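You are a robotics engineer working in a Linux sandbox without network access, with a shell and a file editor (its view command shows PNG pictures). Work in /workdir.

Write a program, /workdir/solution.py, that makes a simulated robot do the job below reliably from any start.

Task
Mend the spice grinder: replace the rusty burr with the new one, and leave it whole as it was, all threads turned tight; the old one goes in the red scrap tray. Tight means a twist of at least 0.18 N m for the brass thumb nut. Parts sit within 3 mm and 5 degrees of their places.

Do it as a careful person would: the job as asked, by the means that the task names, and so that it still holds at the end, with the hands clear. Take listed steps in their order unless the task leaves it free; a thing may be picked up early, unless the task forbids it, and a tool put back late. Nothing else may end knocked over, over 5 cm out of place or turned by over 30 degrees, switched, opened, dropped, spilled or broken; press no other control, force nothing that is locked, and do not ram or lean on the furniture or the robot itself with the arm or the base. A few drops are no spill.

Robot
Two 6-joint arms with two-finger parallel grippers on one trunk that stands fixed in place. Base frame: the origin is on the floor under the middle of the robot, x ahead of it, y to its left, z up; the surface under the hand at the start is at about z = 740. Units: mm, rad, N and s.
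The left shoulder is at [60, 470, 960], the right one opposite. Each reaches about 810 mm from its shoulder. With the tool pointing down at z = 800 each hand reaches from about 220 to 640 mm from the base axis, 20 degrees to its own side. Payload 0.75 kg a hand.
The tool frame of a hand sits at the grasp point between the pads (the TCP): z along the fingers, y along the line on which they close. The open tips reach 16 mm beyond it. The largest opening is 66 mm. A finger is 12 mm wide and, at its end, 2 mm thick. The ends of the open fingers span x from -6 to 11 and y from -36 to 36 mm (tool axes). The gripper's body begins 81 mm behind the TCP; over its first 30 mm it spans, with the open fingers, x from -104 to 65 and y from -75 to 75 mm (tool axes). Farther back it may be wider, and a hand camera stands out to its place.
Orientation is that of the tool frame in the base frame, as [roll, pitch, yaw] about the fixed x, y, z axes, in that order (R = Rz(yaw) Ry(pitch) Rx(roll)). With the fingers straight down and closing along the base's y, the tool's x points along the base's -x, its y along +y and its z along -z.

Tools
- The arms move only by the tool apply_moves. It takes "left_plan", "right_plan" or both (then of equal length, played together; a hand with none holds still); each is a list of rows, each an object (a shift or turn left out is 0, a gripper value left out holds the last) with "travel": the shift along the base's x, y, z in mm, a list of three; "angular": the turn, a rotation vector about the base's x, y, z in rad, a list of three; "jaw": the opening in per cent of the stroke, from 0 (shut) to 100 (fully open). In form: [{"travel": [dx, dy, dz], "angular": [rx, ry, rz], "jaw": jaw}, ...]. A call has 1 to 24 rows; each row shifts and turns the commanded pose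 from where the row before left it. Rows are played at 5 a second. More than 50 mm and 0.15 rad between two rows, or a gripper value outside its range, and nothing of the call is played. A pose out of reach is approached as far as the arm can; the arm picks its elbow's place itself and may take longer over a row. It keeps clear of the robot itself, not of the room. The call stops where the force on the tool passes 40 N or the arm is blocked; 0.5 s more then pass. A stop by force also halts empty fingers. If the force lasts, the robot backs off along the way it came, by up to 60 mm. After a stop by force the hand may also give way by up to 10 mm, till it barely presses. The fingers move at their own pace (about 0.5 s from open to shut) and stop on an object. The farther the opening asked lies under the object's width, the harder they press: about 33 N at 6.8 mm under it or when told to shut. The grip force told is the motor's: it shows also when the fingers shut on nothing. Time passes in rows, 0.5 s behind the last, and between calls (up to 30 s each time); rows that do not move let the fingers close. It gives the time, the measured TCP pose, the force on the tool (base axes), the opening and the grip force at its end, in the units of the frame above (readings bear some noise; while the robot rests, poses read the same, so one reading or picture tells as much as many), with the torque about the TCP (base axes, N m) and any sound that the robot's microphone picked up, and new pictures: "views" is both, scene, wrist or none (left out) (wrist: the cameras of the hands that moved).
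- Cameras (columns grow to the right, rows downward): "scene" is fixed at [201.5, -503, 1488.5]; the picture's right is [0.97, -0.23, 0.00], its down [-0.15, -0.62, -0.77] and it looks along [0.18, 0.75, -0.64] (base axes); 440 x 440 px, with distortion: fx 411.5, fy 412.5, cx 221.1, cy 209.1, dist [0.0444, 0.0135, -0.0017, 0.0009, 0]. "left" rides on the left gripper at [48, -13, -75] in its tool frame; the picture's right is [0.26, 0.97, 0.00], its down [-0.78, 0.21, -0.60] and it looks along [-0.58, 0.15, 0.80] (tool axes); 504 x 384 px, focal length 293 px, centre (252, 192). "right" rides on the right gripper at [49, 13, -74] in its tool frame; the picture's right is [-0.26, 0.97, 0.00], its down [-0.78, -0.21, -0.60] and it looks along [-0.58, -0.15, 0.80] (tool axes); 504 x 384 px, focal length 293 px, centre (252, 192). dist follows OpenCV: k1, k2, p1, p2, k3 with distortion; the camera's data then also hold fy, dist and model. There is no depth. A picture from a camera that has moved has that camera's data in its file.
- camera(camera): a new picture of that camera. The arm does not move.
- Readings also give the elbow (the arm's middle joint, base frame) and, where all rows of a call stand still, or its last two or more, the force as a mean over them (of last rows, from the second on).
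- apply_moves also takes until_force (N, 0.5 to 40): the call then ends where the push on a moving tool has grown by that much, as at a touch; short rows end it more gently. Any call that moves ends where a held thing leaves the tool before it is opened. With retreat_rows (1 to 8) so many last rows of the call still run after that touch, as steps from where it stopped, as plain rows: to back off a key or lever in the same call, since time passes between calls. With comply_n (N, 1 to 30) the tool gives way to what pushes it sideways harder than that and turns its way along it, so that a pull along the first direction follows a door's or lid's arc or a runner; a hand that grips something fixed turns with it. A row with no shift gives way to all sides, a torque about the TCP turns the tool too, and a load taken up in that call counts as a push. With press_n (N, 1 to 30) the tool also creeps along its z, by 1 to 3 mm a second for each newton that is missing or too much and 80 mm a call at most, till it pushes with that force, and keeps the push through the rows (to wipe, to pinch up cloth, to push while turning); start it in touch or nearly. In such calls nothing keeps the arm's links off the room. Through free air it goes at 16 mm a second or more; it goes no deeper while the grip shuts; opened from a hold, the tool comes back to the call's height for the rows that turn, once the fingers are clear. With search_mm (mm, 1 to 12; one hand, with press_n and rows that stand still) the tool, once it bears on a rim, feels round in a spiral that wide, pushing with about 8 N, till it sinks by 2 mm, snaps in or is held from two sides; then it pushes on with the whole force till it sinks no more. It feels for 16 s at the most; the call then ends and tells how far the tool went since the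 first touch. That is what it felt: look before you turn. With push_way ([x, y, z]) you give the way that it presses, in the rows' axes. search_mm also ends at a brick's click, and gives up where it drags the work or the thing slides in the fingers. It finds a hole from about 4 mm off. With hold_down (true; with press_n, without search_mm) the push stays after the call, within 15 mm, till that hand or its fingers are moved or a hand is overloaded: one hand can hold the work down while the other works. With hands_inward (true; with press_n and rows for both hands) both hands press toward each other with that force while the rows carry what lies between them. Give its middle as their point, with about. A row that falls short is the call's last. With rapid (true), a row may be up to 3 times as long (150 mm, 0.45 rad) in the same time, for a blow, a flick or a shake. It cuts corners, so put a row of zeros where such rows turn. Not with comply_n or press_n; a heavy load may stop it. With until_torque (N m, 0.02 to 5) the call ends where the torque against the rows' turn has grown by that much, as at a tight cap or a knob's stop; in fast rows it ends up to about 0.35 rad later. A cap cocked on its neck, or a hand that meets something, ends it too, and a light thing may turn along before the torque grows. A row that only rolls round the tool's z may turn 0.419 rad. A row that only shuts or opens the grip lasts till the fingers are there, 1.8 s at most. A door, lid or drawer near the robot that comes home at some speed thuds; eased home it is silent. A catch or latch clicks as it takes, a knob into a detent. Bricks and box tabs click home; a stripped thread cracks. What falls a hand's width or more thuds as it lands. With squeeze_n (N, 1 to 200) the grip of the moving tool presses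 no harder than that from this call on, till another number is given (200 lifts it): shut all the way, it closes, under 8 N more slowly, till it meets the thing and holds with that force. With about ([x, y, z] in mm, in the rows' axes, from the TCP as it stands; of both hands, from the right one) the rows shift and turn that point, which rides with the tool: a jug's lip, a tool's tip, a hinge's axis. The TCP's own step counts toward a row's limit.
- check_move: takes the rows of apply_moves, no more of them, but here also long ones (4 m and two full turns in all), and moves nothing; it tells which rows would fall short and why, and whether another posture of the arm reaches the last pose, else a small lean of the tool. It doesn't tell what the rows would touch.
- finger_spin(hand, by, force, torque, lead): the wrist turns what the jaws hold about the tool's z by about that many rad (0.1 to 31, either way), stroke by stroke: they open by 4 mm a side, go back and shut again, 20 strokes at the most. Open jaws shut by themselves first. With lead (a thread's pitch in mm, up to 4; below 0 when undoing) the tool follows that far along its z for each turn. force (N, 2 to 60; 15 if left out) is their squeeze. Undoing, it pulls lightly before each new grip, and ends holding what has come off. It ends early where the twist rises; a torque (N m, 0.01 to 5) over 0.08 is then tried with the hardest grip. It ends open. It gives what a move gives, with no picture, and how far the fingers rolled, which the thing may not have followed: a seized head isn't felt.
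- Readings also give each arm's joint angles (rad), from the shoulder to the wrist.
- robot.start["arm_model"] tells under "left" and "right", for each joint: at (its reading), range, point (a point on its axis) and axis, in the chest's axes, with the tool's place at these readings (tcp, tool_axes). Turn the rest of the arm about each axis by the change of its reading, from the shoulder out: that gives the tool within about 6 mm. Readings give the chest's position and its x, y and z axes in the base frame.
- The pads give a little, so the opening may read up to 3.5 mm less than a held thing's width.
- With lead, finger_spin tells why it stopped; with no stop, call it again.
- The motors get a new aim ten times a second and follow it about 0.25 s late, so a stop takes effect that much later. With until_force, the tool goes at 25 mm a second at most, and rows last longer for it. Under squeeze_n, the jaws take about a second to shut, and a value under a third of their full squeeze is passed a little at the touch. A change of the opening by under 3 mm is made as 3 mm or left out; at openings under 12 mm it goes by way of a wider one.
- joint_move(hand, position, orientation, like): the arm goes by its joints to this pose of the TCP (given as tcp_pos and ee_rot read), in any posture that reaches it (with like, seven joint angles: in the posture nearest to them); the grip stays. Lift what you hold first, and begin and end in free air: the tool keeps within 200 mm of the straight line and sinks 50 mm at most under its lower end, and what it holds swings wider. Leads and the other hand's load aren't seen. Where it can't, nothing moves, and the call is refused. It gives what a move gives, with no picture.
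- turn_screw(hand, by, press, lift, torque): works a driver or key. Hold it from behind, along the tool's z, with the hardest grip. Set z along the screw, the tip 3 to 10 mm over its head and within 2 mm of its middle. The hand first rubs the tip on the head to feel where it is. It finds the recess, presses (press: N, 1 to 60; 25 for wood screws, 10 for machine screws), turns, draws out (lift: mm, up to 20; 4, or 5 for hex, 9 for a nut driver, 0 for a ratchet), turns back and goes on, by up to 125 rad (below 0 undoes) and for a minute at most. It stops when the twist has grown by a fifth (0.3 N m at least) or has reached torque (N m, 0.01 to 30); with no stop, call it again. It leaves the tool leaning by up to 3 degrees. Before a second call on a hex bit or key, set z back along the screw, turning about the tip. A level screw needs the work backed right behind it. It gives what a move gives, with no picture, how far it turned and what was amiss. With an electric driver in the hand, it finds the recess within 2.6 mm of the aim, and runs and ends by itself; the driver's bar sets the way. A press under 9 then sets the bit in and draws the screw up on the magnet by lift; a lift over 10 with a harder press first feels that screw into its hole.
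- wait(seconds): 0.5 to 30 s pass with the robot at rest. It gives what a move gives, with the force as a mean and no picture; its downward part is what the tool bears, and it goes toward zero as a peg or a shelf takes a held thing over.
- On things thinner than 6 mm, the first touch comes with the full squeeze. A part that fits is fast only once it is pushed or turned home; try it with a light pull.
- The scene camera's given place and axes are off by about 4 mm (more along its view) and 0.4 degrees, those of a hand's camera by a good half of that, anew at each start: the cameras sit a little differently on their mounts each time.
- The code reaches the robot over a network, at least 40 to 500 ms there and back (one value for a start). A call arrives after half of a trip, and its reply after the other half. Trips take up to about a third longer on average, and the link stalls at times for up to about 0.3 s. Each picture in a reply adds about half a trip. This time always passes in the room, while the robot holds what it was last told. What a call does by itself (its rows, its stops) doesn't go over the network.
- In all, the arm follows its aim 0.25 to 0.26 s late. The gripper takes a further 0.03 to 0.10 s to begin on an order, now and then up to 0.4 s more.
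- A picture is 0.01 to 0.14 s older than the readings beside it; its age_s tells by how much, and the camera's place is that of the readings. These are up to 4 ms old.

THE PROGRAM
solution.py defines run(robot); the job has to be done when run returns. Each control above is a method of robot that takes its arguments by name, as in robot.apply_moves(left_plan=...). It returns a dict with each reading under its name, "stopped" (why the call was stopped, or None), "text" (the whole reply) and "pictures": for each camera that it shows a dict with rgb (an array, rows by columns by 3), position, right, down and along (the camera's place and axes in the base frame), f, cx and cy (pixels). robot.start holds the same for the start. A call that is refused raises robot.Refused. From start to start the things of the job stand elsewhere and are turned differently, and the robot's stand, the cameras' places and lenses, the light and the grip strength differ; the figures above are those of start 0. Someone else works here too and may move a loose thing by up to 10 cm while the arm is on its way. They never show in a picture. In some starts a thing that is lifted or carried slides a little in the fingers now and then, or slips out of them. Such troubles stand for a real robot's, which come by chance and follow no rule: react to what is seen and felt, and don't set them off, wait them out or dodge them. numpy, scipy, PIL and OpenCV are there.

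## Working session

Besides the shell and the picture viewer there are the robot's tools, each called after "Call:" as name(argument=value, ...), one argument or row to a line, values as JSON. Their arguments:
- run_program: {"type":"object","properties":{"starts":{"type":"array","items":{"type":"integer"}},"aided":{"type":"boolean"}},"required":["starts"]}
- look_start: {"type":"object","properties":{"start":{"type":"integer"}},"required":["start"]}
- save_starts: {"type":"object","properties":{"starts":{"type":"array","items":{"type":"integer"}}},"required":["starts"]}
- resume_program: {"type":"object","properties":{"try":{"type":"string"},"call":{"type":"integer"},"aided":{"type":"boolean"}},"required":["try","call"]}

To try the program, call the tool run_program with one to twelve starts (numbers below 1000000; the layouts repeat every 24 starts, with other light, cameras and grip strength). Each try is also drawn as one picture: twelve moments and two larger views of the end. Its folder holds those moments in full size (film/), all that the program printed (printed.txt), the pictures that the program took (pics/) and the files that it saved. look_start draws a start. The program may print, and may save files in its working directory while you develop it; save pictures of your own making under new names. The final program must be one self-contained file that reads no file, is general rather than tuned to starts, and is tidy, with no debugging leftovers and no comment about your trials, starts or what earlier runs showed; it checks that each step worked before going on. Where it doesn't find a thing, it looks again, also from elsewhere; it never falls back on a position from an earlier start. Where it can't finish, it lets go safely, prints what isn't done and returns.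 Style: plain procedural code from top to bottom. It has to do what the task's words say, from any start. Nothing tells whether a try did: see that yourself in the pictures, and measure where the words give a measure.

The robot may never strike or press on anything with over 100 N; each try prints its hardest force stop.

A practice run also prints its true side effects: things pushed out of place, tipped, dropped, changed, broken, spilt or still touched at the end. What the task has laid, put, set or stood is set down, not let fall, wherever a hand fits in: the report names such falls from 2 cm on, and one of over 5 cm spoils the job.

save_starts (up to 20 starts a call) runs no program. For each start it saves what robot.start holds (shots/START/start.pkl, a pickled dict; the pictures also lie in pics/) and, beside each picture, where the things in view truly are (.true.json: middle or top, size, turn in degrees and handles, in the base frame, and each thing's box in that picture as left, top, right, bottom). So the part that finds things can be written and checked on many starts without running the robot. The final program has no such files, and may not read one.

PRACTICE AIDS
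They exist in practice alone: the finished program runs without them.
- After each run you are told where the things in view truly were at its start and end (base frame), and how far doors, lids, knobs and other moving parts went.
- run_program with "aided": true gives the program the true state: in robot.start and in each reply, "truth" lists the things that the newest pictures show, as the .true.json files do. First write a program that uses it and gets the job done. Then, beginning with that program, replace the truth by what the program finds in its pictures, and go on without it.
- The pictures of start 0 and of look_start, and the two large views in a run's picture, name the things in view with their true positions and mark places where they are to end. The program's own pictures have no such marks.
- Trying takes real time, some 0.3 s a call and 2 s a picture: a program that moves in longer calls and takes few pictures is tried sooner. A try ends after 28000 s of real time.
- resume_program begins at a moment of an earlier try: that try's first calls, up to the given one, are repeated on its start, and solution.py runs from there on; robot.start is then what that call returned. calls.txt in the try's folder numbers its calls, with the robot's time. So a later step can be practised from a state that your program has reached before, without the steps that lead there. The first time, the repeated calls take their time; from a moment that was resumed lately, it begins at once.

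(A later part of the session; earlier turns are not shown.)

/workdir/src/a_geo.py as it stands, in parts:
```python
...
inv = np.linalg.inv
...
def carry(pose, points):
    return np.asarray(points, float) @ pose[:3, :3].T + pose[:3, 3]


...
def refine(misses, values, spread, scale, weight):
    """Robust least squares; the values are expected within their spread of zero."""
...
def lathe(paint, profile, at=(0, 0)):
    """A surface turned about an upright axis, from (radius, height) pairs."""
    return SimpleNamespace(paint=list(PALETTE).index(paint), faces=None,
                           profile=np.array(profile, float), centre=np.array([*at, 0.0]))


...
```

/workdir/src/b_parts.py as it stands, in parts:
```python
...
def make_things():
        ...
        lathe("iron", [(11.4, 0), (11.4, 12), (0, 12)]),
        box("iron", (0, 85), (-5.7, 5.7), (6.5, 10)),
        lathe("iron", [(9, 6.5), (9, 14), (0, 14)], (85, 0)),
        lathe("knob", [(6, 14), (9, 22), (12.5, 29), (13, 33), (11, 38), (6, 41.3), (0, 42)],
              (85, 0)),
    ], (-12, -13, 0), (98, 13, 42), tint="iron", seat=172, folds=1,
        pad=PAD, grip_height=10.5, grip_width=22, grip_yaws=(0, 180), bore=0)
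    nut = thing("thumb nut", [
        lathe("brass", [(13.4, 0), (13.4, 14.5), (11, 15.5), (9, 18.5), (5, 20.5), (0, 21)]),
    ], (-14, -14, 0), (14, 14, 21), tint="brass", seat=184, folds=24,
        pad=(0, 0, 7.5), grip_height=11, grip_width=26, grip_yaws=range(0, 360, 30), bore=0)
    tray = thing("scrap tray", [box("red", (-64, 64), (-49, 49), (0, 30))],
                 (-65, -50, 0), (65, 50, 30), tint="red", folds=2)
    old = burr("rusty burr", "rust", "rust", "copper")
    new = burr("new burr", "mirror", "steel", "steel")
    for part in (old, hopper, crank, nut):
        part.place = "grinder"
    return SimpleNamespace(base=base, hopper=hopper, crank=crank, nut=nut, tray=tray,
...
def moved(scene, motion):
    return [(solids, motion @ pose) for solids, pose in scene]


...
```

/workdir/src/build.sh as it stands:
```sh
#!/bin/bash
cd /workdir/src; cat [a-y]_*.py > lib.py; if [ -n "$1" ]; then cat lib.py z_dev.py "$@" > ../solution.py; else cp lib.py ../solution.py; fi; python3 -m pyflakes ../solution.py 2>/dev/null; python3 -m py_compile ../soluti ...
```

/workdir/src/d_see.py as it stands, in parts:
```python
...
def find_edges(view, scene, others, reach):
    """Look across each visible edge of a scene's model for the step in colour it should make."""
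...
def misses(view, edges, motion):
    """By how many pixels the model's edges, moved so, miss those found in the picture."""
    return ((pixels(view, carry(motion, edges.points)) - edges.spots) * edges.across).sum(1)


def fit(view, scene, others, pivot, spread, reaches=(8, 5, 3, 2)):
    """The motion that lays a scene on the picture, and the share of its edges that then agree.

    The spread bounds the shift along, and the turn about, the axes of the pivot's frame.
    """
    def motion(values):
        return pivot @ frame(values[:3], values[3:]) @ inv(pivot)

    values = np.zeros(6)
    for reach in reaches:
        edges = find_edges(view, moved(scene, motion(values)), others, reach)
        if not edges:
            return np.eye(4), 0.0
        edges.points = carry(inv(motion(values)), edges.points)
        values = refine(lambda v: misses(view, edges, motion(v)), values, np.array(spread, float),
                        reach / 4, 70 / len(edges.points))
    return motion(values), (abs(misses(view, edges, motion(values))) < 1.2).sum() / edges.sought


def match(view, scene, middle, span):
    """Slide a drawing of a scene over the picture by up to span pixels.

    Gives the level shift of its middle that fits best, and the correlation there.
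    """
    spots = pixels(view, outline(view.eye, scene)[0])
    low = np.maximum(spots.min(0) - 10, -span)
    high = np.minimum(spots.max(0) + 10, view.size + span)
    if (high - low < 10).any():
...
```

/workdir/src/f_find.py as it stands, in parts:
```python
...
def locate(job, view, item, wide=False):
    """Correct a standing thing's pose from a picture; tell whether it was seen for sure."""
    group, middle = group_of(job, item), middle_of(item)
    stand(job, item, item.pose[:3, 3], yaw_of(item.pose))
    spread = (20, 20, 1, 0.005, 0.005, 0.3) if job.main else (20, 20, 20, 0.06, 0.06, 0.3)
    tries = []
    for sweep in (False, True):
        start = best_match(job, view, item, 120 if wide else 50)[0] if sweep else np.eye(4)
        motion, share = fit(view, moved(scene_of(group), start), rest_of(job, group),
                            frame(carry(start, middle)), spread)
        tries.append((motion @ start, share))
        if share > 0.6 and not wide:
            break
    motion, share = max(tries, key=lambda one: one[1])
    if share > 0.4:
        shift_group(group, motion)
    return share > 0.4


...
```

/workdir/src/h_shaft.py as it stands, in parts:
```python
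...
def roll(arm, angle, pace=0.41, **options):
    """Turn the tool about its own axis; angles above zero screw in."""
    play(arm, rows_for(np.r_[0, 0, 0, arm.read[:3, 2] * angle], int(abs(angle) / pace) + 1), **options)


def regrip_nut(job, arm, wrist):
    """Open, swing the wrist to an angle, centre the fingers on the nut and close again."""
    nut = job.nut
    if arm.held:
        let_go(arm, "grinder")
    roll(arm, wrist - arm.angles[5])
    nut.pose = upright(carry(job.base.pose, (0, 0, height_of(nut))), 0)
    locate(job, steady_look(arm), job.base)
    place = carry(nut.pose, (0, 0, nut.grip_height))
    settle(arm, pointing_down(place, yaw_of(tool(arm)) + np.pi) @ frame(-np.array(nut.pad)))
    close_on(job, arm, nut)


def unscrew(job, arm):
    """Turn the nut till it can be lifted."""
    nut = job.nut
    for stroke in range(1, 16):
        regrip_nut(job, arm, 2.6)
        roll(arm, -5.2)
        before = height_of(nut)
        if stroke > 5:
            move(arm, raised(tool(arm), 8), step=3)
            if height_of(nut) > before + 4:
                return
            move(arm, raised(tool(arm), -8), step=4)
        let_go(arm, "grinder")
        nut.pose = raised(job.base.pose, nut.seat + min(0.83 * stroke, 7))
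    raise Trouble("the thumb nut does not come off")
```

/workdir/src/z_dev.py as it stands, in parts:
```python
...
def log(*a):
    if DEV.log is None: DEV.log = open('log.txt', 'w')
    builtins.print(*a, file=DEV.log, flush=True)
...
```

View /tmp/ov.png

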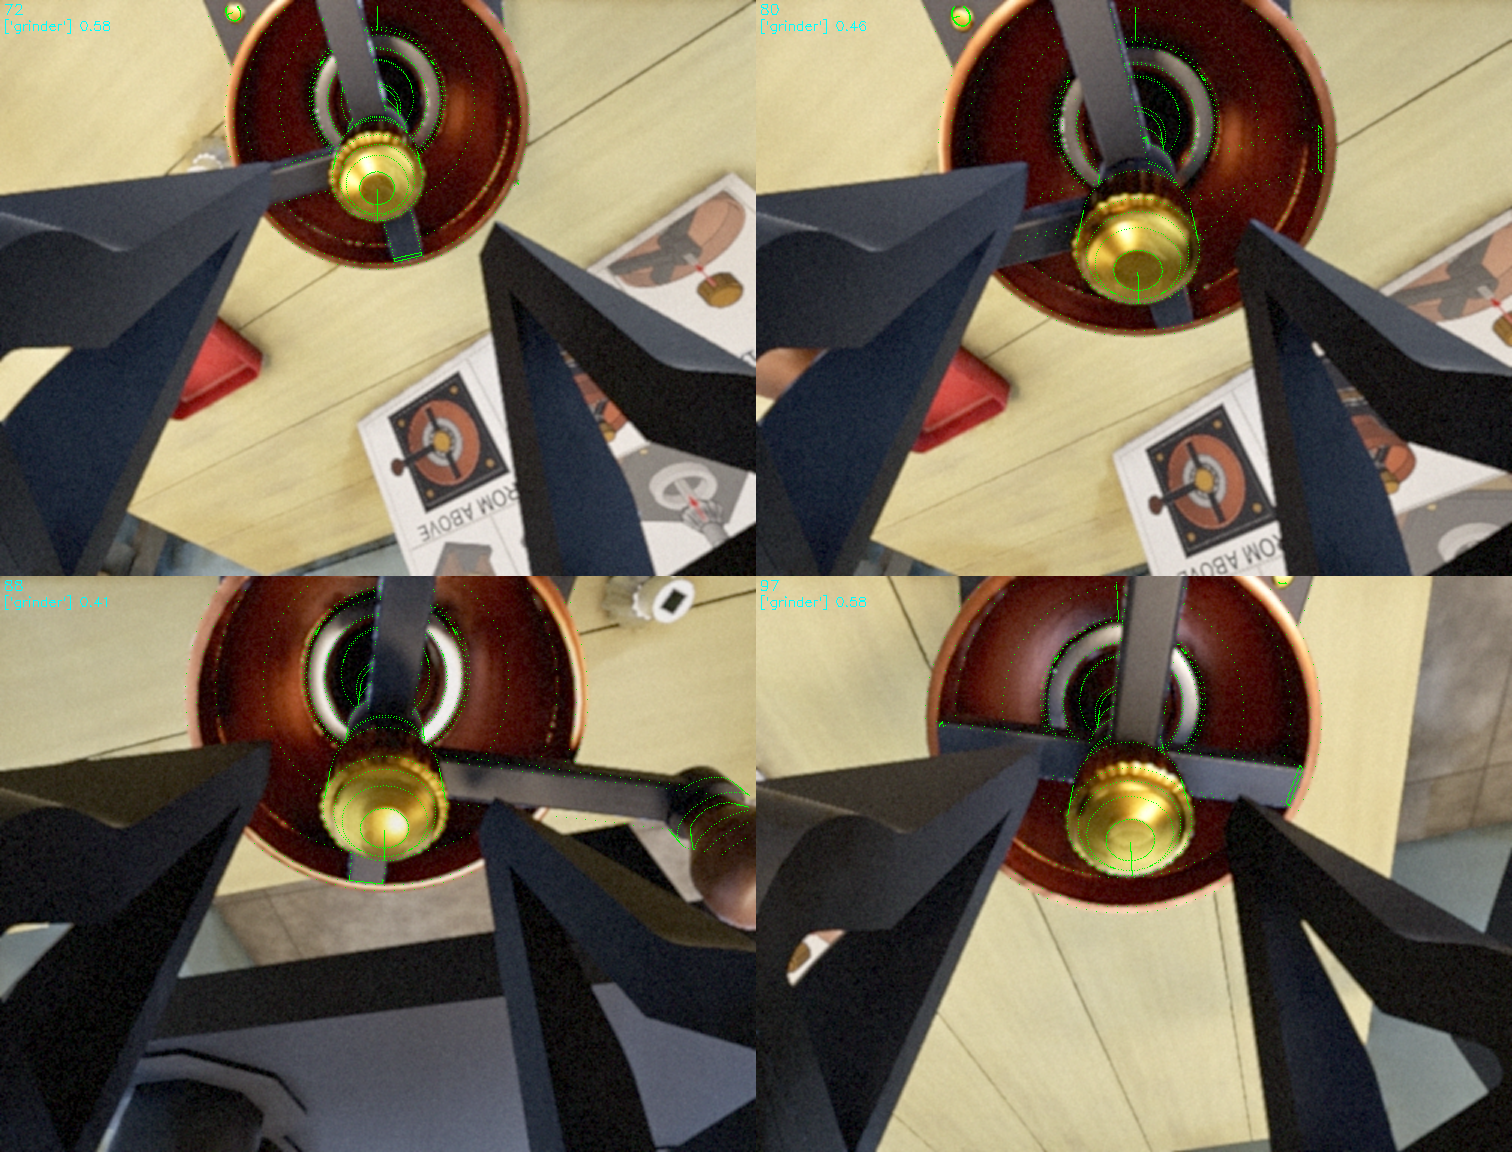

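```bash
cd /workdir/src && python3 - <<'E'
s=open('d_see.py').read()
a=s.index('    values = np.zeros(6)\n    for reach in reaches'); b=s.index('def match')
s=s[:a]+'''    values = np.zeros(6)
    zoom = np.clip(0.6 * view.focal / carry(inv(view.eye), pivot[:3, 3])[2], 1, 2)
    for reach in zoom * np.array(reaches):
        edges = find_edges(view, moved(scene, motion(values)), others, reach)
        if not edges:
            return np.eye(4), 0.0
        edges.points = carry(inv(motion(values)), edges.points)
        values = refine(lambda v: misses(view, edges, motion(v)), values, np.array(spread, float),
                        reach / 4, 70 / len(edges.points))
    agreeing = abs(misses(view, edges, motion(values))) < 1.2 * zoom
    return motion(values), agreeing.sum() / edges.sought


'''+s[b:]
open('d_see.py','w').write(s)
s=open('b_parts.py').read()
s=s.replace('''        lathe("brass", [(13.4, 0), (13.4, 14.5), (11, 15.5), (9, 18.5), (5, 20.5), (0, 21)]),
''','''        lathe("knob", [(13.4, 0), (13.4, 14)]),
        lathe("brass", [(13.4, 14), (11, 15.5), (9, 18.5), (5, 20.5), (0, 21)]),
''')
open('b_parts.py','w').write(s)
s=open('h_shaft.py').read()
s=s.replace('roll(arm, wrist - arm.angles[5])','roll(arm, arm.angles[5] - wrist)')
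s=s.replace('regrip_nut(job, arm, 2.6)','regrip_nut(job, arm, -2.6)')
open('h_shaft.py','w').write(s)
s=open('f_find.py').read()
s=s.replace('if share > 0.6 and not wide','if share > 0.55 and not wide')
open('f_find.py','w').write(s)
E
./build.sh x2.py
```

```text
(no output)
```

Call:
run_program(
  starts=[0,1,3,10],
  aided=true,
)

```text
start 0: the program ran to its end; ended at 313 s after 179 calls; force stops 0; side effects: none; picture: runs/016_start0/film.png
truly, at the start (base frame, mm): spice grinder base middle [362.0, 90.0, 838.0], turned -132.0 degrees; new burr middle [557.0, 253.0, 758.0], turned 128.0 degrees; copper hopper middle [362.0, 90.0, 876.0], turned -132.0 degrees; grinder crank middle [333.0, 58.0, 933.0], turned -132.0 degrees; brass thumb nut middle [362.0, 90.0, 934.0], turned -132.0 degrees; rusty burr middle [362.0, 90.0, 858.0], turned -132.0 degrees; scrap top [544.0, 2.0, 744.0], turned 86.0 degrees; red scrap tray middle [544.0, 2.0, 755.0], turned 86.0 degrees
truly, at the end (base frame, mm): spice grinder base middle [362.0, 90.0, 838.0], turned -132.0 degrees; new burr middle [557.0, 253.0, 758.0], turned 128.0 degrees; copper hopper middle [361.0, 90.0, 876.0], turned -132.0 degrees; grinder crank middle [331.0, 56.0, 930.0], turned -132.0 degrees; brass thumb nut middle [340.0, 94.0, 867.0], turned 148.0 degrees; rusty burr middle [362.0, 90.0, 858.0], turned -133.0 degrees; scrap top [544.0, 2.0, 744.0], turned 86.0 degrees; red scrap tray middle [544.0, 2.0, 755.0], turned 86.0 degrees
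EXC 179 Trouble('the fingers missed the thumb nut')

start 1: the program ran to its end; ended at 485 s after 261 calls; force stops 0; side effects: none; picture: runs/016_start1/film.png
truly, at the start (base frame, mm): spice grinder base middle [425.0, 40.0, 838.0], turned -70.0 degrees; new burr middle [347.0, -268.0, 758.0], turned -156.0 degrees; copper hopper middle [425.0, 40.0, 876.0], turned -70.0 degrees; grinder crank middle [440.0, -1.0, 933.0], turned -70.0 degrees; brass thumb nut middle [425.0, 40.0, 934.0], turned -70.0 degrees; rusty burr middle [425.0, 40.0, 858.0], turned -70.0 degrees; scrap top [527.0, -164.0, 744.0], turned 147.0 degrees; red scrap tray middle [527.0, -164.0, 755.0], turned 147.0 degrees
truly, at the end (base frame, mm): spice grinder base middle [425.0, 39.0, 838.0], turned -70.0 degrees; new burr middle [347.0, -268.0, 758.0], turned -156.0 degrees; copper hopper middle [425.0, 39.0, 876.0], turned -70.0 degrees; grinder crank middle [441.0, -4.0, 930.0], turned -70.0 degrees; brass thumb nut middle [425.0, 39.0, 940.0], turned -14.0 degrees; rusty burr middle [425.0, 39.0, 858.0], turned -70.0 degrees; red scrap tray middle [527.0, -164.0, 755.0], turned 147.0 degrees; leaflet middle [813.0, 15.0, 873.0], turned -86.0 degrees
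EXC 261 Trouble('the thumb nut does not come off')

start 3: the program ran to its end; ended at 596 s after 395 calls; force stops 0; side effects: none; picture: runs/016_start3/film.png
truly, at the start (base frame, mm): spice grinder base middle [445.0, 246.0, 838.0], turned -122.0 degrees; new burr middle [630.0, 54.0, 758.0], turned -82.0 degrees; copper hopper middle [445.0, 246.0, 876.0], turned -122.0 degrees; grinder crank middle [422.0, 209.0, 933.0], turned -122.0 degrees; brass thumb nut middle [445.0, 246.0, 934.0], turned -122.0 degrees; rusty burr middle [445.0, 246.0, 858.0], turned -122.0 degrees
truly, at the end (base frame, mm): spice grinder base middle [444.0, 246.0, 838.0], turned -123.0 degrees; new burr middle [630.0, 54.0, 758.0], turned -82.0 degrees; copper hopper middle [574.0, 523.0, 776.0], turned -81.0 degrees; brass thumb nut middle [470.0, 416.0, 750.0], turned 36.0 degrees; rusty burr middle [371.0, -47.0, 754.0], turned 165.0 degrees; scrap top [570.0, -70.0, 744.0], turned -90.0 degrees; red scrap tray middle [570.0, -70.0, 755.0], turned -90.0 degrees
EXC 395 Trouble('the left arm was stopped on its way')

start 10: the program ran to its end; ended at 462 s after 292 calls; force stops 0; side effects: sg worn is still touched; picture: runs/016_start10/film.png
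truly, at the start (base frame, mm): spice grinder base middle [418.0, 193.0, 838.0], turned -111.0 degrees; new burr middle [399.0, 55.0, 758.0], turned -125.0 degrees; copper hopper middle [418.0, 193.0, 876.0], turned -111.0 degrees; grinder crank middle [402.0, 152.0, 933.0], turned -111.0 degrees; brass thumb nut middle [418.0, 193.0, 934.0], turned -111.0 degrees; rusty burr middle [418.0, 193.0, 858.0], turned -111.0 degrees; scrap top [520.0, -120.0, 744.0], turned -90.0 degrees; red scrap tray middle [520.0, -120.0, 755.0], turned -90.0 degrees
truly, at the end (base frame, mm): spice grinder base middle [418.0, 193.0, 838.0], turned -111.0 degrees; new burr middle [399.0, 55.0, 758.0], turned -125.0 degrees; brass thumb nut middle [448.0, 354.0, 750.0], turned -40.0 degrees; rusty burr middle [329.0, -24.0, 788.0], turned -135.0 degrees; scrap top [520.0, -120.0, 744.0], turned -90.0 degrees; red scrap tray middle [520.0, -120.0, 755.0], turned -90.0 degrees
EXC 292 Trouble('something is in the way of the rusty burr')
```

```bash
cd /workdir && cat > lg.sh <<'E'
#!/bin/bash
# lg.sh run from to : compact log
awk -v a=$2 -v b=$3 '{ if ($1 ~ /^[0-9]+$/) c=$1; if (c>=a && c<=b) print }' runs/$1/log.txt | grep -v -E "^ +(S|TT) " | sed -E 's/\[ +/[/g; s/ +\]/]/g; s/ +/ /g; s/\. / /g; s/\.\]/]/g; s/^ //' | cut -c1-${4:-200}
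E
chmod +x lg.sh; grep "^==" runs/016_start{0,1,3,10}/log.txt; ./lg.sh 016_start0 135 180
```

```text
runs/016_start0/log.txt:== bearings: call 66 t 131.8 real 113 cpu 24
runs/016_start0/log.txt:== exception: call 179 t 312.8 real 308 cpu 38
runs/016_start1/log.txt:== bearings: call 67 t 167.6 real 141 cpu 37
runs/016_start1/log.txt:== exception: call 261 t 485.0 real 457 cpu 50
runs/016_start3/log.txt:== bearings: call 93 t 161.7 real 135 cpu 25
runs/016_start3/log.txt:== hold thumb nut: call 285 t 443.7 real 418 cpu 52
runs/016_start3/log.txt:== put thumb nut: call 299 t 464.9 real 437 cpu 53
runs/016_start3/log.txt:== hold crank: call 320 t 492.6 real 456 cpu 56
runs/016_start3/log.txt:== put crank: call 335 t 515.0 real 474 cpu 56
runs/016_start3/log.txt:== hold hopper: call 356 t 539.9 real 490 cpu 57
runs/016_start3/log.txt:== put hopper: call 368 t 560.5 real 509 cpu 57
runs/016_start3/log.txt:== hold rusty burr: call 389 t 584.8 real 523 cpu 58
runs/016_start3/log.txt:== exception: call 395 t 596.1 real 533 cpu 59
runs/016_start10/log.txt:== bearings: call 67 t 132.5 real 117 cpu 27
runs/016_start10/log.txt:== hold thumb nut: call 173 t 294.8 real 296 cpu 39
runs/016_start10/log.txt:== put thumb nut: call 187 t 317.2 real 319 cpu 39
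runs/016_start10/log.txt:== hold crank: call 204 t 340.2 real 337 cpu 42
runs/016_start10/log.txt:== put crank: call 217 t 361.4 real 355 cpu 43
runs/016_start10/log.txt:== hold hopper: call 238 t 386.6 real 371 cpu 44
runs/016_start10/log.txt:== put hopper: call 255 t 413.1 real 396 cpu 44
runs/016_start10/log.txt:== hold rusty burr: call 276 t 438.9 real 410 cpu 45
runs/016_start10/log.txt:== exception: call 292 t 462.1 real 429 cpu 46
135 243.5 l nudge/settle [356.3 89 948.6] q5 -2.58 w 46.1 F [2.3 -1.9 -0.6] M [1 -1 2] 
136 244.8 l nudge/settle [357 89.7 948.8] q5 -2.58 w 46.1 F [0.2 -1.5 -0.3] M [-2 -2 2] 
137 246.1 l nudge/settle [359.1 90.6 949] q5 -2.57 w 46.1 F [1.1 -1.1 -0.6] M [1 0 -1] 
138 247.4 l nudge/settle [358.3 90 948.9] q5 -2.57 w 46.1 F [-0.2 0.7 -0.7] M [-6 -2 -5] 
139 248.7 l set_jaw/close_on [358.1 90 949] q5 -2.57 w 26.7 F [-0.5 0.3 -0.6] M [-6 0 -3] 
140 252.0 l roll/unscrew [359.7 88.6 950.1] q5 2.61 w 25.3 F [0.7 -2.2 2.9] M [5 8 -3] rel [1.7 1.4 189.6] [-1.1 -1.6 69.5]
141 253.3 l unscrew/deliver [359.2 88.9 950.4] q5 2.61 w 25.3 F [2.7 -4.3 -14.2] M [-6 -28 -2] rel [1.7 0.8 189.9] [-1.2 -1.4 69.8]
142 254.4 l unscrew/deliver [359.6 88.7 950.2] q5 2.62 w 25.3 F [3.2 -4.2 3.1] M [6 5 -1] rel [1.7 1.5 189.6] [-0.6 -1.6 70.1]
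143 255.8 l set_jaw/let_go [359.2 90.3 949.9] q5 2.62 w 46.2 F [1.8 -0.8 -0.2] M [-1 -5 0] 
144 259.1 l roll/regrip_nut [360.6 92 945.5] q5 -2.58 w 46.2 F [2.5 -2.9 -0.7] M [3 -5 2] 
145 260.0 l steady_look/regrip_nut [360.2 92.1 945.6] q5 -2.58 w 46.2 F [2 -2 0] M [-1 -3 5] 
fit 146 ['grinder'] share 0.46 moved [0.1 -0 0.3] [0.1 0.1 -0.1]
fit 146 ['grinder'] share 0.34 moved [0 -0 0.2] [0.1 -0 0.3]
147 262.9 l nudge/settle [359.6 90.1 948.8] q5 -2.58 w 46.2 F [2.7 -3.5 0.6] M [0 2 -1] 
148 264.3 l nudge/settle [358.3 89 948.9] q5 -2.58 w 46.2 F [2.3 -1.7 0] M [0 2 1] 
149 265.6 l nudge/settle [358.1 88.8 949.2] q5 -2.58 w 46.2 F [2.6 -1.8 -0.5] M [3 1 -5] 
150 266.9 l nudge/settle [358.5 88 949.2] q5 -2.58 w 46.2 F [1.8 -1.9 -0.1] M [1 1 -3] 
151 268.2 l nudge/settle [357.1 87.8 947.1] q5 -2.57 w 46.2 F [2.4 -2.4 0.5] M [4 3 -1] 
152 269.5 l set_jaw/close_on [357.9 90 947.1] q5 -2.57 w 26.9 F [2.4 -1.7 -0.3] M [14 -9 -2] 
153 272.9 l roll/unscrew [359.5 90.5 948.2] q5 2.60 w 27.0 F [1.2 -0.2 2.7] M [2 4 -4] rel [0.1 0.2 190.4] [-0.9 -1.6 69.7]
154 274.2 l unscrew/deliver [358.8 91 948.2] q5 2.61 w 27.0 F [1.1 -1.6 -16.2] M [-1 -28 -3] rel [0.3 -0.7 190.3] [-1.2 -1.5 69.9]
155 275.3 l unscrew/deliver [359.2 90.6 948] q5 2.61 w 27.0 F [1.9 0.4 -4.1] M [2 -11 -5] rel [0.3 -0.1 190.1] [-1 -1.5 69.9]
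156 276.6 l set_jaw/let_go [358.9 90.5 948.3] q5 2.61 w 46.1 F [2.1 -1.5 -0.1] M [0 1 -2] 
157 279.9 l roll/regrip_nut [360 89.7 945.9] q5 -2.56 w 46.1 F [2.3 -3.4 -0.2] M [3 2 2] 
158 280.7 l steady_look/regrip_nut [359.8 89.6 945.9] q5 -2.57 w 46.1 F [1.8 -2.1 -0.3] M [-1 -2 1] 
fit 159 ['grinder'] share 0.49 moved [0.2 -0.4 0.3] [0.1 0 0.1]
fit 159 ['grinder'] share 0.39 moved [0.2 -0.4 0.3] [0.1 0 4.2]
160 283.7 l nudge/settle [358.3 88.8 949.5] q5 -2.57 w 46.1 F [2.4 -3 0.6] M [3 1 1] 
161 285.0 l nudge/settle [358.2 88.9 949.7] q5 -2.57 w 46.1 F [1.3 -2.4 -0.5] M [-2 -4 2] 
162 286.3 l nudge/settle [358.2 88.9 950.8] q5 -2.57 w 46.1 F [0.5 -2.9 0.8] M [-6 0 -3] 
163 287.6 l nudge/settle [358.2 88.7 949.9] q5 -2.57 w 46.1 F [1.6 -3 0.3] M [0 0 -2] 
164 288.9 l nudge/settle [357.8 89.2 950] q5 -2.57 w 46.1 F [0 0.2 -0.9] M [-5 3 0] 
165 290.7 l set_jaw/close_on [357.6 90 950.2] q5 -2.57 w 26.7 F [-0.2 1 0.2] M [-6 -5 -3] 
166 294.0 l roll/unscrew [357.2 83.4 955.3] q5 2.60 w 25.3 F [3.3 -4.2 3.6] M [-3 0 -6] rel [7.1 3.5 195.2] [-0.4 -1.9 69.2]
167 295.4 l unscrew/deliver [354.2 88.4 956.8] q5 2.62 w 25.3 F [-0.2 0.4 -2.1] M [-1 -3 -6] rel [5.4 -2.6 196.6] [-1.9 -1.7 69.8]
168 296.5 l unscrew/deliver [355.2 87 956.3] q5 2.62 w 25.3 F [1.3 -1.6 4.3] M [-1 -3 -1] rel [5.8 -0.4 196.2] [-0.8 -1.9 70]
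169 297.8 l set_jaw/let_go [355.4 87.8 956.2] q5 2.62 w 46.2 F [-0.8 -0.4 1.2] M [-2 1 -1] 
170 301.1 l roll/regrip_nut [358.4 90.3 949.4] q5 -2.58 w 46.2 F [2.4 -3.6 0.1] M [4 3 1] 
171 302.0 l steady_look/regrip_nut [357.9 90 949.6] q5 -2.59 w 46.2 F [1.8 -2.9 -0.1] M [0 1 0] 
fit 172 ['grinder'] share 0.42 moved [-0.4 0.2 0.3] [-0 -0.3 0.5]
fit 172 ['grinder'] share 0.31 moved [-0.4 0.2 0.3] [-0 -0.4 1.1]
173 304.9 l nudge/settle [358.2 90.2 951] q5 -2.59 w 46.2 F [3.4 -3.5 -0.2] M [3 1 0] 
174 306.2 l nudge/settle [358.2 88.7 951.2] q5 -2.58 w 46.2 F [2.6 -2 -0.2] M [2 2 0] 
175 307.5 l nudge/settle [357.7 89.8 950.8] q5 -2.58 w 46.2 F [2.1 -3.2 0.6] M [1 2 0] 
176 308.8 l nudge/settle [355.7 90.1 950.9] q5 -2.58 w 46.2 F [0.2 0.3 -2.1] M [-1 -6 0] 
177 310.1 l nudge/settle [356.7 91 951.2] q5 -2.58 w 46.2 F [-0.3 2.2 -0.4] M [3 2 -3] 
178 311.4 l set_jaw/close_on [357.4 90 953] q5 -2.58 w 0.0 F [-0.8 1.4 -1.7] M [0 -6 -2] 
179 312.8 l set_jaw/close_on [357.7 90.1 953.1] q5 -2.58 w 46.6 F [-1.3 1.2 -0.9] M [-4 0 -3] 
Traceback (most recent call last):
File "solution.py", line 1321, in dev_run
try: body(Rec(robot))
~~~~^^^^^^^^^^^^
File "solution.py", line 1353, in body
deliver(job, part, where)
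~~~~~~~^^^^^^^^^^^^^^^^^^
File "solution.py", line 1330, in deliver
if part is job.nut and mounted: unscrew(job, arm)
~~~~~~~^^^^^^^^^^
File "solution.py", line 1221, in unscrew
regrip_nut(job, arm, -2.6)
~~~~~~~~~~^^^^^^^^^^^^^^^^
File "solution.py", line 1214, in regrip_nut
close_on(job, arm, nut)
~~~~~~~~^^^^^^^^^^^^^^^
File "solution.py", line 1070, in close_on
raise Trouble(f"the fingers missed the {part.name}")
<run_path>.Trouble: the fingers missed the thumb nut

== exception: call 179 t 312.8 real 308 cpu 38
```

```bash
cd /workdir && ./lg.sh 016_start1 100 262 | grep -E "unscrew|close_on|TEXT|STOP" | head -40; echo; ./lg.sh 016_start3 60 290 | grep -E "unscrew/deliver|TEXT|STOP" | head -30
```

```text
104 230.5 l set_jaw/close_on [424.2 41 944.8] q5 -0.98 w 25.2 F [-2 1.9 -0.4] M [-8 22 -6] 
TEXT 105 left hand out of reach, approached as far as the arm can: row 11 (row 11: joint 6 at its end (1 is at the shoulder); short by 1.0 mm and 0.367 rad)
105 233.6 l roll/unscrew [425 38.8 946.2] q5 3.05 w 25.2 F [2.8 -1.5 5] M [10 3 -6] rel [0.3 -1.1 186.7] [-2.3 2.6 -60.6]
TEXT 107 left hand out of reach, approached as far as the arm can: row 4 (row 4: the arm is stretched; short by 2.0 mm and 0.262 rad)
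113 245.3 l set_jaw/close_on [422.2 38.9 944.9] q5 1.72 w 25.9 F [0.3 0.6 -0.3] M [-10 -14 -5] 
TEXT 114 left hand out of reach, approached as far as the arm can: row 4 (row 4: joint 6 at its end (1 is at the shoulder); short by 1.0 mm and 0.279 rad)
114 247.1 l roll/unscrew [424.5 37.6 945.5] q5 3.05 w 25.9 F [-1.1 0.6 -4.2] M [-37 18 -13] rel [-0.2 0.5 186.7] [0.9 2.2 145.3]
TEXT 116 left hand out of reach, approached as far as the arm can: row 5 (row 5: the arm is stretched; short by 2.0 mm and 0.262 rad)
124 263.4 l set_jaw/close_on [421.6 39.4 949.4] q5 1.31 w 25.2 F [-3.3 3.1 -0.4] M [-25 -11 -1] 
TEXT 125 left hand out of reach, approached as far as the arm can: row 5 (row 5: joint 6 at its end (1 is at the shoulder); short by 1.0 mm and 0.244 rad)
125 265.4 l roll/unscrew [424.9 37.6 950] q5 3.05 w 25.2 F [0.9 -1.8 0.4] M [-18 14 -4] rel [0.6 -0.4 187.6] [0 -2.5 170.2]
TEXT 127 left hand out of reach, approached as far as the arm can: row 5 (row 5: the arm is stretched; short by 2.0 mm and 0.401 rad)
135 280.6 l set_jaw/close_on [423.8 40.1 949.3] q5 1.44 w 25.2 F [-3.8 3.5 -0.4] M [-15 -7 0] 
TEXT 136 left hand out of reach, approached as far as the arm can: row 5 (row 5: joint 6 at its end (1 is at the shoulder); short by 1.0 mm and 0.384 rad)
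136 282.6 l roll/unscrew [424 39.4 950] q5 3.05 w 25.2 F [-3.5 3.3 -0.6] M [-8 5 -6] rel [0.6 -1 187.4] [-0.4 -2.6 -18.4]
TEXT 138 left hand out of reach, approached as far as the arm can: row 4 (row 4: the arm is stretched; short by 2.0 mm and 0.209 rad)
143 294.3 l set_jaw/close_on [422.6 39 948.2] q5 1.65 w 25.5 F [-0.9 1.5 -0.4] M [-11 -10 -2] 
TEXT 144 left hand out of reach, approached as far as the arm can: row 4 (row 4: joint 6 at its end (1 is at the shoulder); short by 1.0 mm and 0.192 rad)
144 296.1 l roll/unscrew [425 37.5 949.2] q5 3.05 w 25.5 F [-1.2 1.7 -4.8] M [-15 23 -4] rel [-0.3 1.1 189.3] [1.4 3.8 -30.5]
145 297.6 l unscrew/deliver [424.4 37.9 949.1] q5 3.06 w 25.5 F [-0.8 -0.5 -8.8] M [-20 3 -5] rel [-0.4 0.9 189.2] [2 2.5 -30.5]
146 299.0 l unscrew/deliver [424.5 37.8 949.1] q5 3.06 w 25.5 F [3.7 -5.2 0.5] M [-8 16 -6] rel [-0.1 1.2 189.1] [2.3 1.8 -30.4]
TEXT 148 left hand out of reach, approached as far as the arm can: row 5 (row 5: the arm is stretched; short by 2.0 mm and 0.07 rad)
156 316.0 l set_jaw/close_on [423.5 40 944.5] q5 1.11 w 26.6 F [-1.4 1.1 -2] M [-4 -8 -1] 
TEXT 157 left hand out of reach, approached as far as the arm can: row 5 (row 5: joint 6 at its end (1 is at the shoulder); short by 1.0 mm and 0.052 rad)
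157 318.0 l roll/unscrew [423.8 39.5 945.2] q5 3.05 w 26.6 F [-0.2 1 -2.4] M [-21 14 -7] rel [-0.7 0.9 189.2] [0.7 2.8 -179]
158 319.5 l unscrew/deliver [423.8 39.6 945.2] q5 3.06 w 26.6 F [3.7 -4.4 -3.6] M [-17 5 2] rel [-0.7 0.9 189.1] [0.9 2.5 -178.4]
159 320.9 l unscrew/deliver [423.6 39.8 945.2] q5 3.06 w 26.6 F [2.5 -3.5 0] M [-19 5 5] rel [-0.7 0.9 189.1] [1.2 1.5 -178.5]
TEXT 161 left hand out of reach, approached as far as the arm can: row 6 (row 6: the arm is stretched; short by 2.0 mm and 0.07 rad)
169 336.0 l set_jaw/close_on [423.2 40.1 947.2] q5 0.71 w 25.9 F [-3.9 3.9 -0.7] M [-1 -10 -1] 
TEXT 170 left hand out of reach, approached as far as the arm can: row 6 (row 6: joint 6 at its end (1 is at the shoulder); short by 1.0 mm and 0.052 rad)
170 338.4 l roll/unscrew [424.7 38.6 947.9] q5 3.05 w 25.5 F [-0.3 -0.3 0.1] M [-4 15 -7] rel [0.5 1.2 189.9] [0.1 2 -156.5]
171 339.9 l unscrew/deliver [424.6 38.8 947.9] q5 3.06 w 25.5 F [3.9 -5.2 -1.4] M [0 17 2] rel [0.6 1.2 189.9] [0.3 1.2 -156.3]
172 341.3 l unscrew/deliver [424.5 38.9 947.9] q5 3.06 w 25.2 F [3.1 -4.4 1.9] M [1 24 7] rel [0.7 1.2 189.9] [0.5 0.6 -156.2]
TEXT 174 left hand out of reach, approached as far as the arm can: row 7 (row 7: the arm is stretched; short by 2.0 mm and 0.332 rad)
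179 352.4 l set_jaw/close_on [423.4 40.1 947] q5 0.58 w 25.5 F [0.9 0.6 0.3] M [5 -2 1] 
TEXT 180 left hand out of reach, approached as far as the arm can: row 6 (row 6: the arm is stretched; short by 2.0 mm and 0.332 rad)
180 354.5 l roll/unscrew [424.3 38 948.2] q5 2.65 w 25.2 F [4 -3.1 -3.1] M [-19 4 -7] rel [0.3 0.8 190.5] [1.3 3.8 -173.1]
181 356.3 l unscrew/deliver [423.6 38.6 948.1] q5 2.66 w 25.2 F [8.1 -7.9 -4.1] M [8 13 -7] rel [0.2 0.6 190.3] [1.8 1.9 -172.6]
182 357.7 l unscrew/deliver [423.5 38.8 948.1] q5 2.66 w 25.2 F [9.3 -8.5 1] M [-3 34 -2] rel [0.2 0.7 190.3] [2 1 -172.8]
TEXT 184 left hand out of reach, approached as far as the arm can: row 7 (row 7: the arm is stretched; short by 2.0 mm and 0.401 rad)

TEXT 90 left hand out of reach, approached as far as the arm can: row 8 (row 8: the arm is stretched; short by 8.0 mm and 0.0 rad)
TEXT 96 left hand out of reach, approached as far as the arm can: row 19 (row 19: the arm is stretched; short by 7.0 mm and 0.052 rad)
TEXT 97 left hand out of reach, approached as far as the arm can: row 1 (row 1: the arm is stretched; short by 9.0 mm and 0.087 rad)
TEXT 98 left hand out of reach, approached as far as the arm can: row 1 (row 1: the arm is stretched; short by 2.0 mm and 0.105 rad)
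205 330.5 l unscrew/deliver [448.3 246.1 950.2] q5 2.61 w 26.9 F [3.2 -1.5 -11.9] M [-7 -15 -3] rel [0.4 -0.5 189.5] [-1.5 -1.2 60.9]
206 331.5 l unscrew/deliver [448.4 246.2 950] q5 2.61 w 26.9 F [2.2 -0.6 2] M [-1 10 -5] rel [0.3 -0.4 189.3] [-1.3 -1.1 60.8]
218 349.8 l unscrew/deliver [448.9 245.6 949.3] q5 2.60 w 25.3 F [4 -3.8 -15.5] M [6 -55 -6] rel [1.3 1.6 189.8] [-1.1 -2 61.3]
219 350.9 l unscrew/deliver [448.5 245.9 949.4] q5 2.61 w 25.3 F [4.2 -2.1 0] M [8 1 -1] rel [1.2 1.1 189.8] [-1 -1.9 61.4]
231 368.3 l unscrew/deliver [447.8 245.7 954.5] q5 2.62 w 26.8 F [2.5 -1.2 -2.2] M [-1 -7 -2] rel [0.6 -0.3 194.4] [-1 -1.6 61]
232 369.3 l unscrew/deliver [448.1 246.2 950.9] q5 2.62 w 26.6 F [3.5 -0.5 0.1] M [1 1 -1] rel [-0.1 -0.2 190.8] [-0.6 -1.4 61]
244 387.6 l unscrew/deliver [448.4 245.5 953.8] q5 2.61 w 26.8 F [1.9 -0.8 -3.3] M [-5 -6 -1] rel [-0 -1.1 194.5] [-1.1 -1.7 61.8]
245 388.7 l unscrew/deliver [448.3 245.6 950.6] q5 2.61 w 26.9 F [5.2 -5.1 -8.8] M [10 -43 3] rel [-0.1 -1.1 191.3] [-0.7 -1.5 61.7]
STOP 256 stopped in row 5 (left hand): the held thing left the tool; the commanded pose is now the measured one
257 406.7 l unscrew/deliver [453.5 261.4 959.3] q5 -0.75 w 0.0 F [-0.3 -0.2 -1.7] M [-1 -5 -2] rel [-17.3 -6.4 196.9] [-2.2 1.7 -132.2]
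258 407.8 l unscrew/deliver [455 260.1 956.3] q5 -0.75 w 0.0 F [0.6 -0.3 2.6] M [1 2 1] rel [-17.1 -4.1 193.9] [-1.4 1.7 -132.2]
270 424.6 l unscrew/deliver [448 245.6 954.3] q5 2.63 w 25.4 F [3.3 -1.7 -4] M [-7 -7 -1] rel [0.4 0.2 194.2] [-1.4 -0.8 61.4]
271 425.6 l unscrew/deliver [448.1 245.3 951.6] q5 2.63 w 25.4 F [2.9 -0.8 1.7] M [3 -3 1] rel [0.6 0.7 191.5] [-0.9 -0.7 61.5]
283 442.9 l unscrew/deliver [446.2 245.5 957.5] q5 2.60 w 25.3 F [1 -0.5 -2.2] M [4 -6 1] rel [2.9 -0.3 198] [-1.2 -1.2 61]
```

```bash
cd /workdir && ./lg.sh 016_start10 168 293 | grep -v -E "steady_look|nudge/settle" | cut -c1-150 | head -120
```

```text
169 289.5 l set_jaw/close_on [415.3 192.9 949.9] q5 -2.57 w 27.0 F [-2.1 0.6 -0.3] M [11 -5 -5] 
170 292.7 l roll/unscrew [417.9 194.2 950.8] q5 2.60 w 27.0 F [-0.9 1.5 3.7] M [1 1 -1] rel [0.9 0.7 190.8] [-2 -1.9 48.8]
171 293.9 l unscrew/deliver [416.4 195.3 956.3] q5 2.61 w 27.0 F [1.2 -0.5 -2.5] M [-2 -3 4] rel [0.3 -1.1 196.3] [-2.1 -1.8 49.4]
T brass thumb nut [-0.1 -0 -0.1] yaw 158.6 tilt 3 vs 2.4
fit 173 ['thumb nut'] share 0.58 moved [-5 0.1 5.1] [-2.2 3.8 2.3]
== hold thumb nut: call 173 t 294.8 real 296 cpu 39
174 296.3 l draw_off/deliver [418.1 189.5 969.9] q5 2.67 w 27.0 F [-2.3 2.5 -1.8] M [-2 -3 -1] rel [0.4 -0.6 205.1] [0.6 -0.1 46.8]
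175 297.3 l draw_off/deliver [418.8 187.7 975.2] q5 2.67 w 27.0 F [-2.9 1.9 -2.4] M [-2 -4 0] rel [1.8 0.4 210.5] [-0.2 -0.1 46.9]
T brass thumb nut [1.6 -3.9 4.7] yaw 161.0 tilt 6 vs 0.3
fit 177 ['thumb nut'] share 0.63 moved [-1.5 0.3 3.2] [-2.1 -3 0.6]
178 304.2 l travel/set_down [448.9 319.7 1014.5] q5 0.48 w 27.0 F [2.5 -0.7 -0.6] M [3 -2 5] 
179 307.6 l travel/set_down [452.3 356.9 817.2] q5 -0.19 w 27.0 F [-0.4 -0.5 0.6] M [2 2 -4] 
T brass thumb nut [-5.6 0.9 7.5] yaw 161.3 tilt 6 vs 2.8
fit 181 ['thumb nut'] share 0.55 moved [-2.5 1.7 1.5] [1.5 4.4 -4.2]
182 310.3 l set_down/deliver [452.4 356.9 780.7] q5 -0.24 w 27.0 F [0.4 0.5 -0.2] M [4 0 1] 
183 312.1 l lower/set_down [450.2 355.6 762.7] q5 -0.24 w 27.0 F [0.5 -0.9 -0.2] M [0 1 1] 
184 313.2 l lower/set_down [453.5 355.9 763] q5 -0.25 w 27.0 F [-0.1 1 -1.9] M [-1 -1 0] 
185 314.4 l lower/set_down [450.3 355.9 762.8] q5 -0.24 w 27.0 F [-0.6 0.4 -2.5] M [0 -2 1] 
186 315.6 l set_jaw/let_go [449.2 355.5 763] q5 -0.24 w 46.0 F [-0.3 0.1 -0.6] M [-2 0 1] 
187 317.2 l set_down/deliver [451.1 356 813.6] q5 -0.22 w 46.0 F [-0.1 0.4 -2.8] M [0 0 -6] 
== put thumb nut: call 187 t 317.2 real 319 cpu 39
188 318.2 l set_jaw/reach_for [452.4 355.9 814.8] q5 -0.22 w 49.0 F [0.5 -0.4 -1.2] M [3 1 2] 
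189 323.2 l travel/reach_for [421.6 191.1 979.3] q5 -1.35 w 49.0 F [-2.7 2.5 -0.3] M [-2 -2 2] 
fit 191 ['grinder'] share 0.50 moved [-0.3 -0.7 -0.1] [-0 -0 -0.2]
fit 191 ['grinder'] share 0.50 moved [-0.3 -0.7 -0.1] [-0 -0 -0.2]
192 326.7 l reach_for/deliver [417.5 189.3 952.1] q5 -1.35 w 49.0 F [2.2 -2.6 0.2] M [2 -1 1] 
194 329.7 l reach_for/deliver [415.4 192 935.2] q5 -1.34 w 49.0 F [0.9 -0.4 0.4] M [2 2 1] 
fit 196 ['grinder'] share 0.43 moved [-0.2 0.3 0.6] [0.1 0 -0.7]
fit 196 ['grinder'] share 0.43 moved [-0.2 0.3 0.6] [0.1 0 -0.7]
202 339.4 l set_jaw/close_on [417.6 191.2 929.7] q5 -1.35 w 20.5 F [-0.2 -0.3 0.8] M [2 1 2] 
T grinder crank [-0.2 -2.9 -3.5] yaw 0.9 tilt 6 vs 0.1
fit 204 ['crank'] share 0.70 moved [0.6 -0.6 -2] [1.9 5.9 -1.2]
== hold crank: call 204 t 340.2 real 337 cpu 42
205 342.3 l draw_off/deliver [418.7 190.5 951.7] q5 -1.42 w 20.5 F [2.7 -1.6 -0.7] M [8 -1 3] rel [0.2 0.9 195.7] [-0.6 -0.1 1.4]
206 343.8 l draw_off/deliver [418.7 190.7 965.8] q5 -1.42 w 20.5 F [-0.2 0 -2.3] M [0 1 -1] rel [0.1 0.9 209.7] [-0.2 -0.4 1.1]
T grinder crank [-0.8 -2.1 -1.3] yaw -0.2 tilt 1 vs 0.4
fit 208 ['crank'] share 0.72 moved [-1.8 0.5 2] [-1.4 2.3 0.3]
209 350.4 l travel/set_down [473.7 548.4 991.9] q5 -0.02 w 20.5 F [-1.7 -0.3 -1] M [-3 4 -3] 
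210 352.3 l travel/set_down [471.5 549.3 810.4] q5 0.03 w 20.5 F [0.7 -0.2 0] M [-6 10 0] 
T grinder crank [-0.5 0.1 1.8] yaw -0.0 tilt 3 vs 2.9
fit 212 ['crank'] share 0.72 moved [-0.3 -0.2 1] [0.9 -3.7 -0.2]
213 355.0 l set_down/deliver [471.8 547 768.5] q5 -0.02 w 20.5 F [-2.1 -0.1 -0.6] M [-2 7 2] 
STOP 215 stopped in row 6 (left hand): the force on the tool changed by as much as was asked; the commanded pose now lies on the row's line, as far al
215 358.5 l lower/set_down [478.1 551.3 757.6] q5 -0.03 w 20.5 F [-1.4 -0.3 1.8] M [1 -15 -5] 
216 359.7 l set_jaw/let_go [477.2 553.4 757.9] q5 -0.03 w 42.5 F [-0.7 -0.3 0.2] M [6 -4 2] 
217 361.4 l set_down/deliver [475.7 551.6 802.8] q5 -0.03 w 42.5 F [-1.1 0.5 -1] M [-1 -2 4] 
== put crank: call 217 t 361.4 real 355 cpu 43
218 362.4 l set_jaw/reach_for [476.1 551.3 804.1] q5 -0.04 w 46.5 F [-0.1 0 -1.2] M [1 0 1] 
219 366.8 l travel/reach_for [426.5 191.2 968.4] q5 0.20 w 46.5 F [0.3 0.2 1.1] M [0 5 1] 
fit 221 ['grinder'] share 0.64 moved [-0 -0.3 0.3] [-0.1 -0 0.7]
222 369.3 l reach_for/deliver [419.9 194.1 937] q5 0.21 w 46.5 F [1.2 -0.8 0.8] M [4 1 -1] 
228 377.2 l reach_for/deliver [420.1 192.4 917.9] q5 0.22 w 46.5 F [1 -1 1] M [4 -1 -4] 
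fit 230 ['grinder'] share 0.60 moved [-0.4 0.5 -0.3] [0 0.1 -0.4]
236 385.8 l set_jaw/close_on [419.2 193 912.1] q5 0.21 w 20.0 F [-0.8 -0.5 -0.7] M [-3 1 6] 
T copper hopper [0.2 -0.4 0.3] yaw 0.6 tilt 0 vs 0.1
fit 238 ['hopper'] share 0.91 moved [-0.4 0.2 -1] [-0.5 -1.8 0.5]
== hold hopper: call 238 t 386.6 real 371 cpu 44
239 389.2 l draw_off/deliver [417.3 192.6 943.3] q5 0.20 w 20.0 F [-0.6 -0.6 -4.7] M [-1 -3 0] rel [0 -2.5 132.4] [-0.8 0.4 -0.6]
240 390.5 l draw_off/deliver [419.9 191.7 954.4] q5 0.20 w 20.0 F [0.8 -1.2 -3.6] M [-4 -1 -1] rel [0.4 0.8 143.5] [-0.4 0.1 -0.6]
241 393.9 l draw_off/deliver [421.7 191.8 1023.7] q5 0.20 w 20.0 F [-0.7 0.5 -3.7] M [-2 -2 -2] rel [-0.1 3.2 212.8] [0.4 -0.1 -0.6]
T copper hopper [-0.7 -0.4 -0.8] yaw 1.0 tilt 1 vs 0.4
fit 243 ['hopper'] share 0.65 moved [-0.3 -0.7 -3.1] [-0 2.5 -0.7]
244 399.3 l travel/set_down [366.2 642 863.1] q5 -0.08 w 20.0 F [1.1 0.6 -0.9] M [-3 2 5] 
T copper hopper [-0.2 0.7 -4.2] yaw -0.4 tilt 2 vs 1.0
fit 246 ['hopper'] share 0.75 moved [0.1 0.6 3.2] [0.8 -1.1 -0.2]
247 402.0 l set_down/deliver [370.1 637.6 821.6] q5 -0.07 w 20.0 F [-2.1 -1.5 -1.8] M [-2 1 -4] 
STOP 253 stopped in row 6 (left hand): the force on the tool changed by as much as was asked; the commanded pose now lies on the row's line, as far al
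253 410.2 l lower/set_down [370.4 640.7 812.2] q5 -0.06 w 20.0 F [-0.1 -0.2 -1.3] M [2 -10 4] 
254 411.4 l set_jaw/let_go [370.2 640.7 812.2] q5 -0.06 w 40.0 F [0.5 0.9 1.1] M [0 -2 5] 
255 413.1 l set_down/deliver [369 640.9 858.8] q5 -0.06 w 40.0 F [-0.4 0.2 -1.1] M [0 1 -3] 
== put hopper: call 255 t 413.1 real 396 cpu 44
256 414.6 l set_jaw/reach_for [370.3 640.1 860.5] q5 -0.06 w 44.0 F [0.3 -0.2 -2.3] M [0 2 1] 
257 419.2 l travel/reach_for [419.3 195.8 925.7] q5 -0.05 w 44.0 F [-0.1 -1 0.2] M [-1 1 0] 
fit 259 ['grinder'] share 0.78 moved [0.2 0 -0.4] [0.2 0.1 0.4]
260 421.7 l reach_for/deliver [420.7 194.3 898.7] q5 -0.04 w 44.0 F [-0.2 0.3 1.2] M [-1 3 1] 
266 429.6 l reach_for/deliver [420.1 191.4 881.7] q5 -0.04 w 44.0 F [0.3 -0.6 0.9] M [4 3 0] 
fit 268 ['grinder'] share 0.73 moved [0.7 -0.3 -0.5] [0.2 0.1 0]
274 438.1 l set_jaw/close_on [420.7 191.7 874.5] q5 -0.04 w 16.8 F [-0.9 0.3 -0.1] M [-1 -3 -1] 
T rusty burr [-0.2 -0.6 0.4] yaw 0.2 tilt 0 vs 0.2
fit 276 ['rusty burr'] share 0.75 moved [1.8 -1.1 -4.7] [1.5 -3.9 0]
== hold rusty burr: call 276 t 438.9 real 410 cpu 45
277 443.6 l draw_off/deliver [423 189.8 961.3] q5 -0.03 w 16.8 F [-2 0 -2] M [-3 -1 -1] rel [0.9 0.1 192] [-0.7 0.2 -0.3]
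278 444.7 l draw_off/deliver [422.8 190.1 967.9] q5 -0.03 w 16.8 F [0.8 -1 -1.2] M [2 -4 0] rel [0.7 0.1 198.5] [-0.2 -0 -0.2]
279 445.9 l draw_off/deliver [423.6 191.5 981] q5 -0.03 w 16.8 F [0.2 -0.4 -1.4] M [4 -3 3] rel [-0.8 0.4 211.6] [0.1 -0.2 0]
T rusty burr [1.1 0.6 -3.7] yaw 0.1 tilt 2 vs 0.2
fit 281 ['rusty burr'] share 0.72 moved [4.4 0.4 -7.2] [-0.6 -0.1 0.1]
282 450.2 l travel/set_down [328.7 -25.5 812.7] q5 -0.07 w 16.8 F [0 0.3 0] M [4 -1 -2] 
T rusty burr [2.4 -4.9 -10.7] yaw 0.5 tilt 1 vs 1.1
fit 284 ['rusty burr'] share 0.70 moved [0.8 0.4 -2] [2.8 -2 2]
285 453.1 l set_down/deliver [331.8 -26.3 774.7] q5 -0.01 w 16.8 F [-2.6 6.6 5.5] M [-7 11 -5] 
STOP 291 stopped in row 4 (left hand): the force on the tool changed by as much as was asked; the commanded pose now lies on the row's line, as far al
291 460.7 l lower/set_down [332 -29 774.2] q5 -0.00 w 17.0 F [-1.2 2.8 0.4] M [-3 -3 3] 
292 462.1 l set_down/deliver [331.4 -28.3 802] q5 -0.00 w 17.0 F [-0.2 -0.5 -2.2] M [-3 1 0] 
Traceback (most recent call last):
File "solution.py", line 1321, in dev_run
try: body(Rec(robot))
~~~~^^^^^^^^^^^^
File "solution.py", line 1353, in body
deliver(job, part, where)
~~~~~~~^^^^^^^^^^^^^^^^^^
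File "solution.py", line 1346, in deliver
set_down(job, arm, parking_place(job, arm, taker), 'table')
~~~~~~~~^^^^^^^^^^^^^^^^^^^^^^^^^^^^^^^^^^^^^^^^^^^^^^^^^^^
File "solution.py", line 1126, in set_down
raise Trouble(f"something is in the way of the {part.name}")
<run_path>.Trouble: something is in the way of the rusty burr

== exception: call 292 t 462.1 real 429 cpu 46
```

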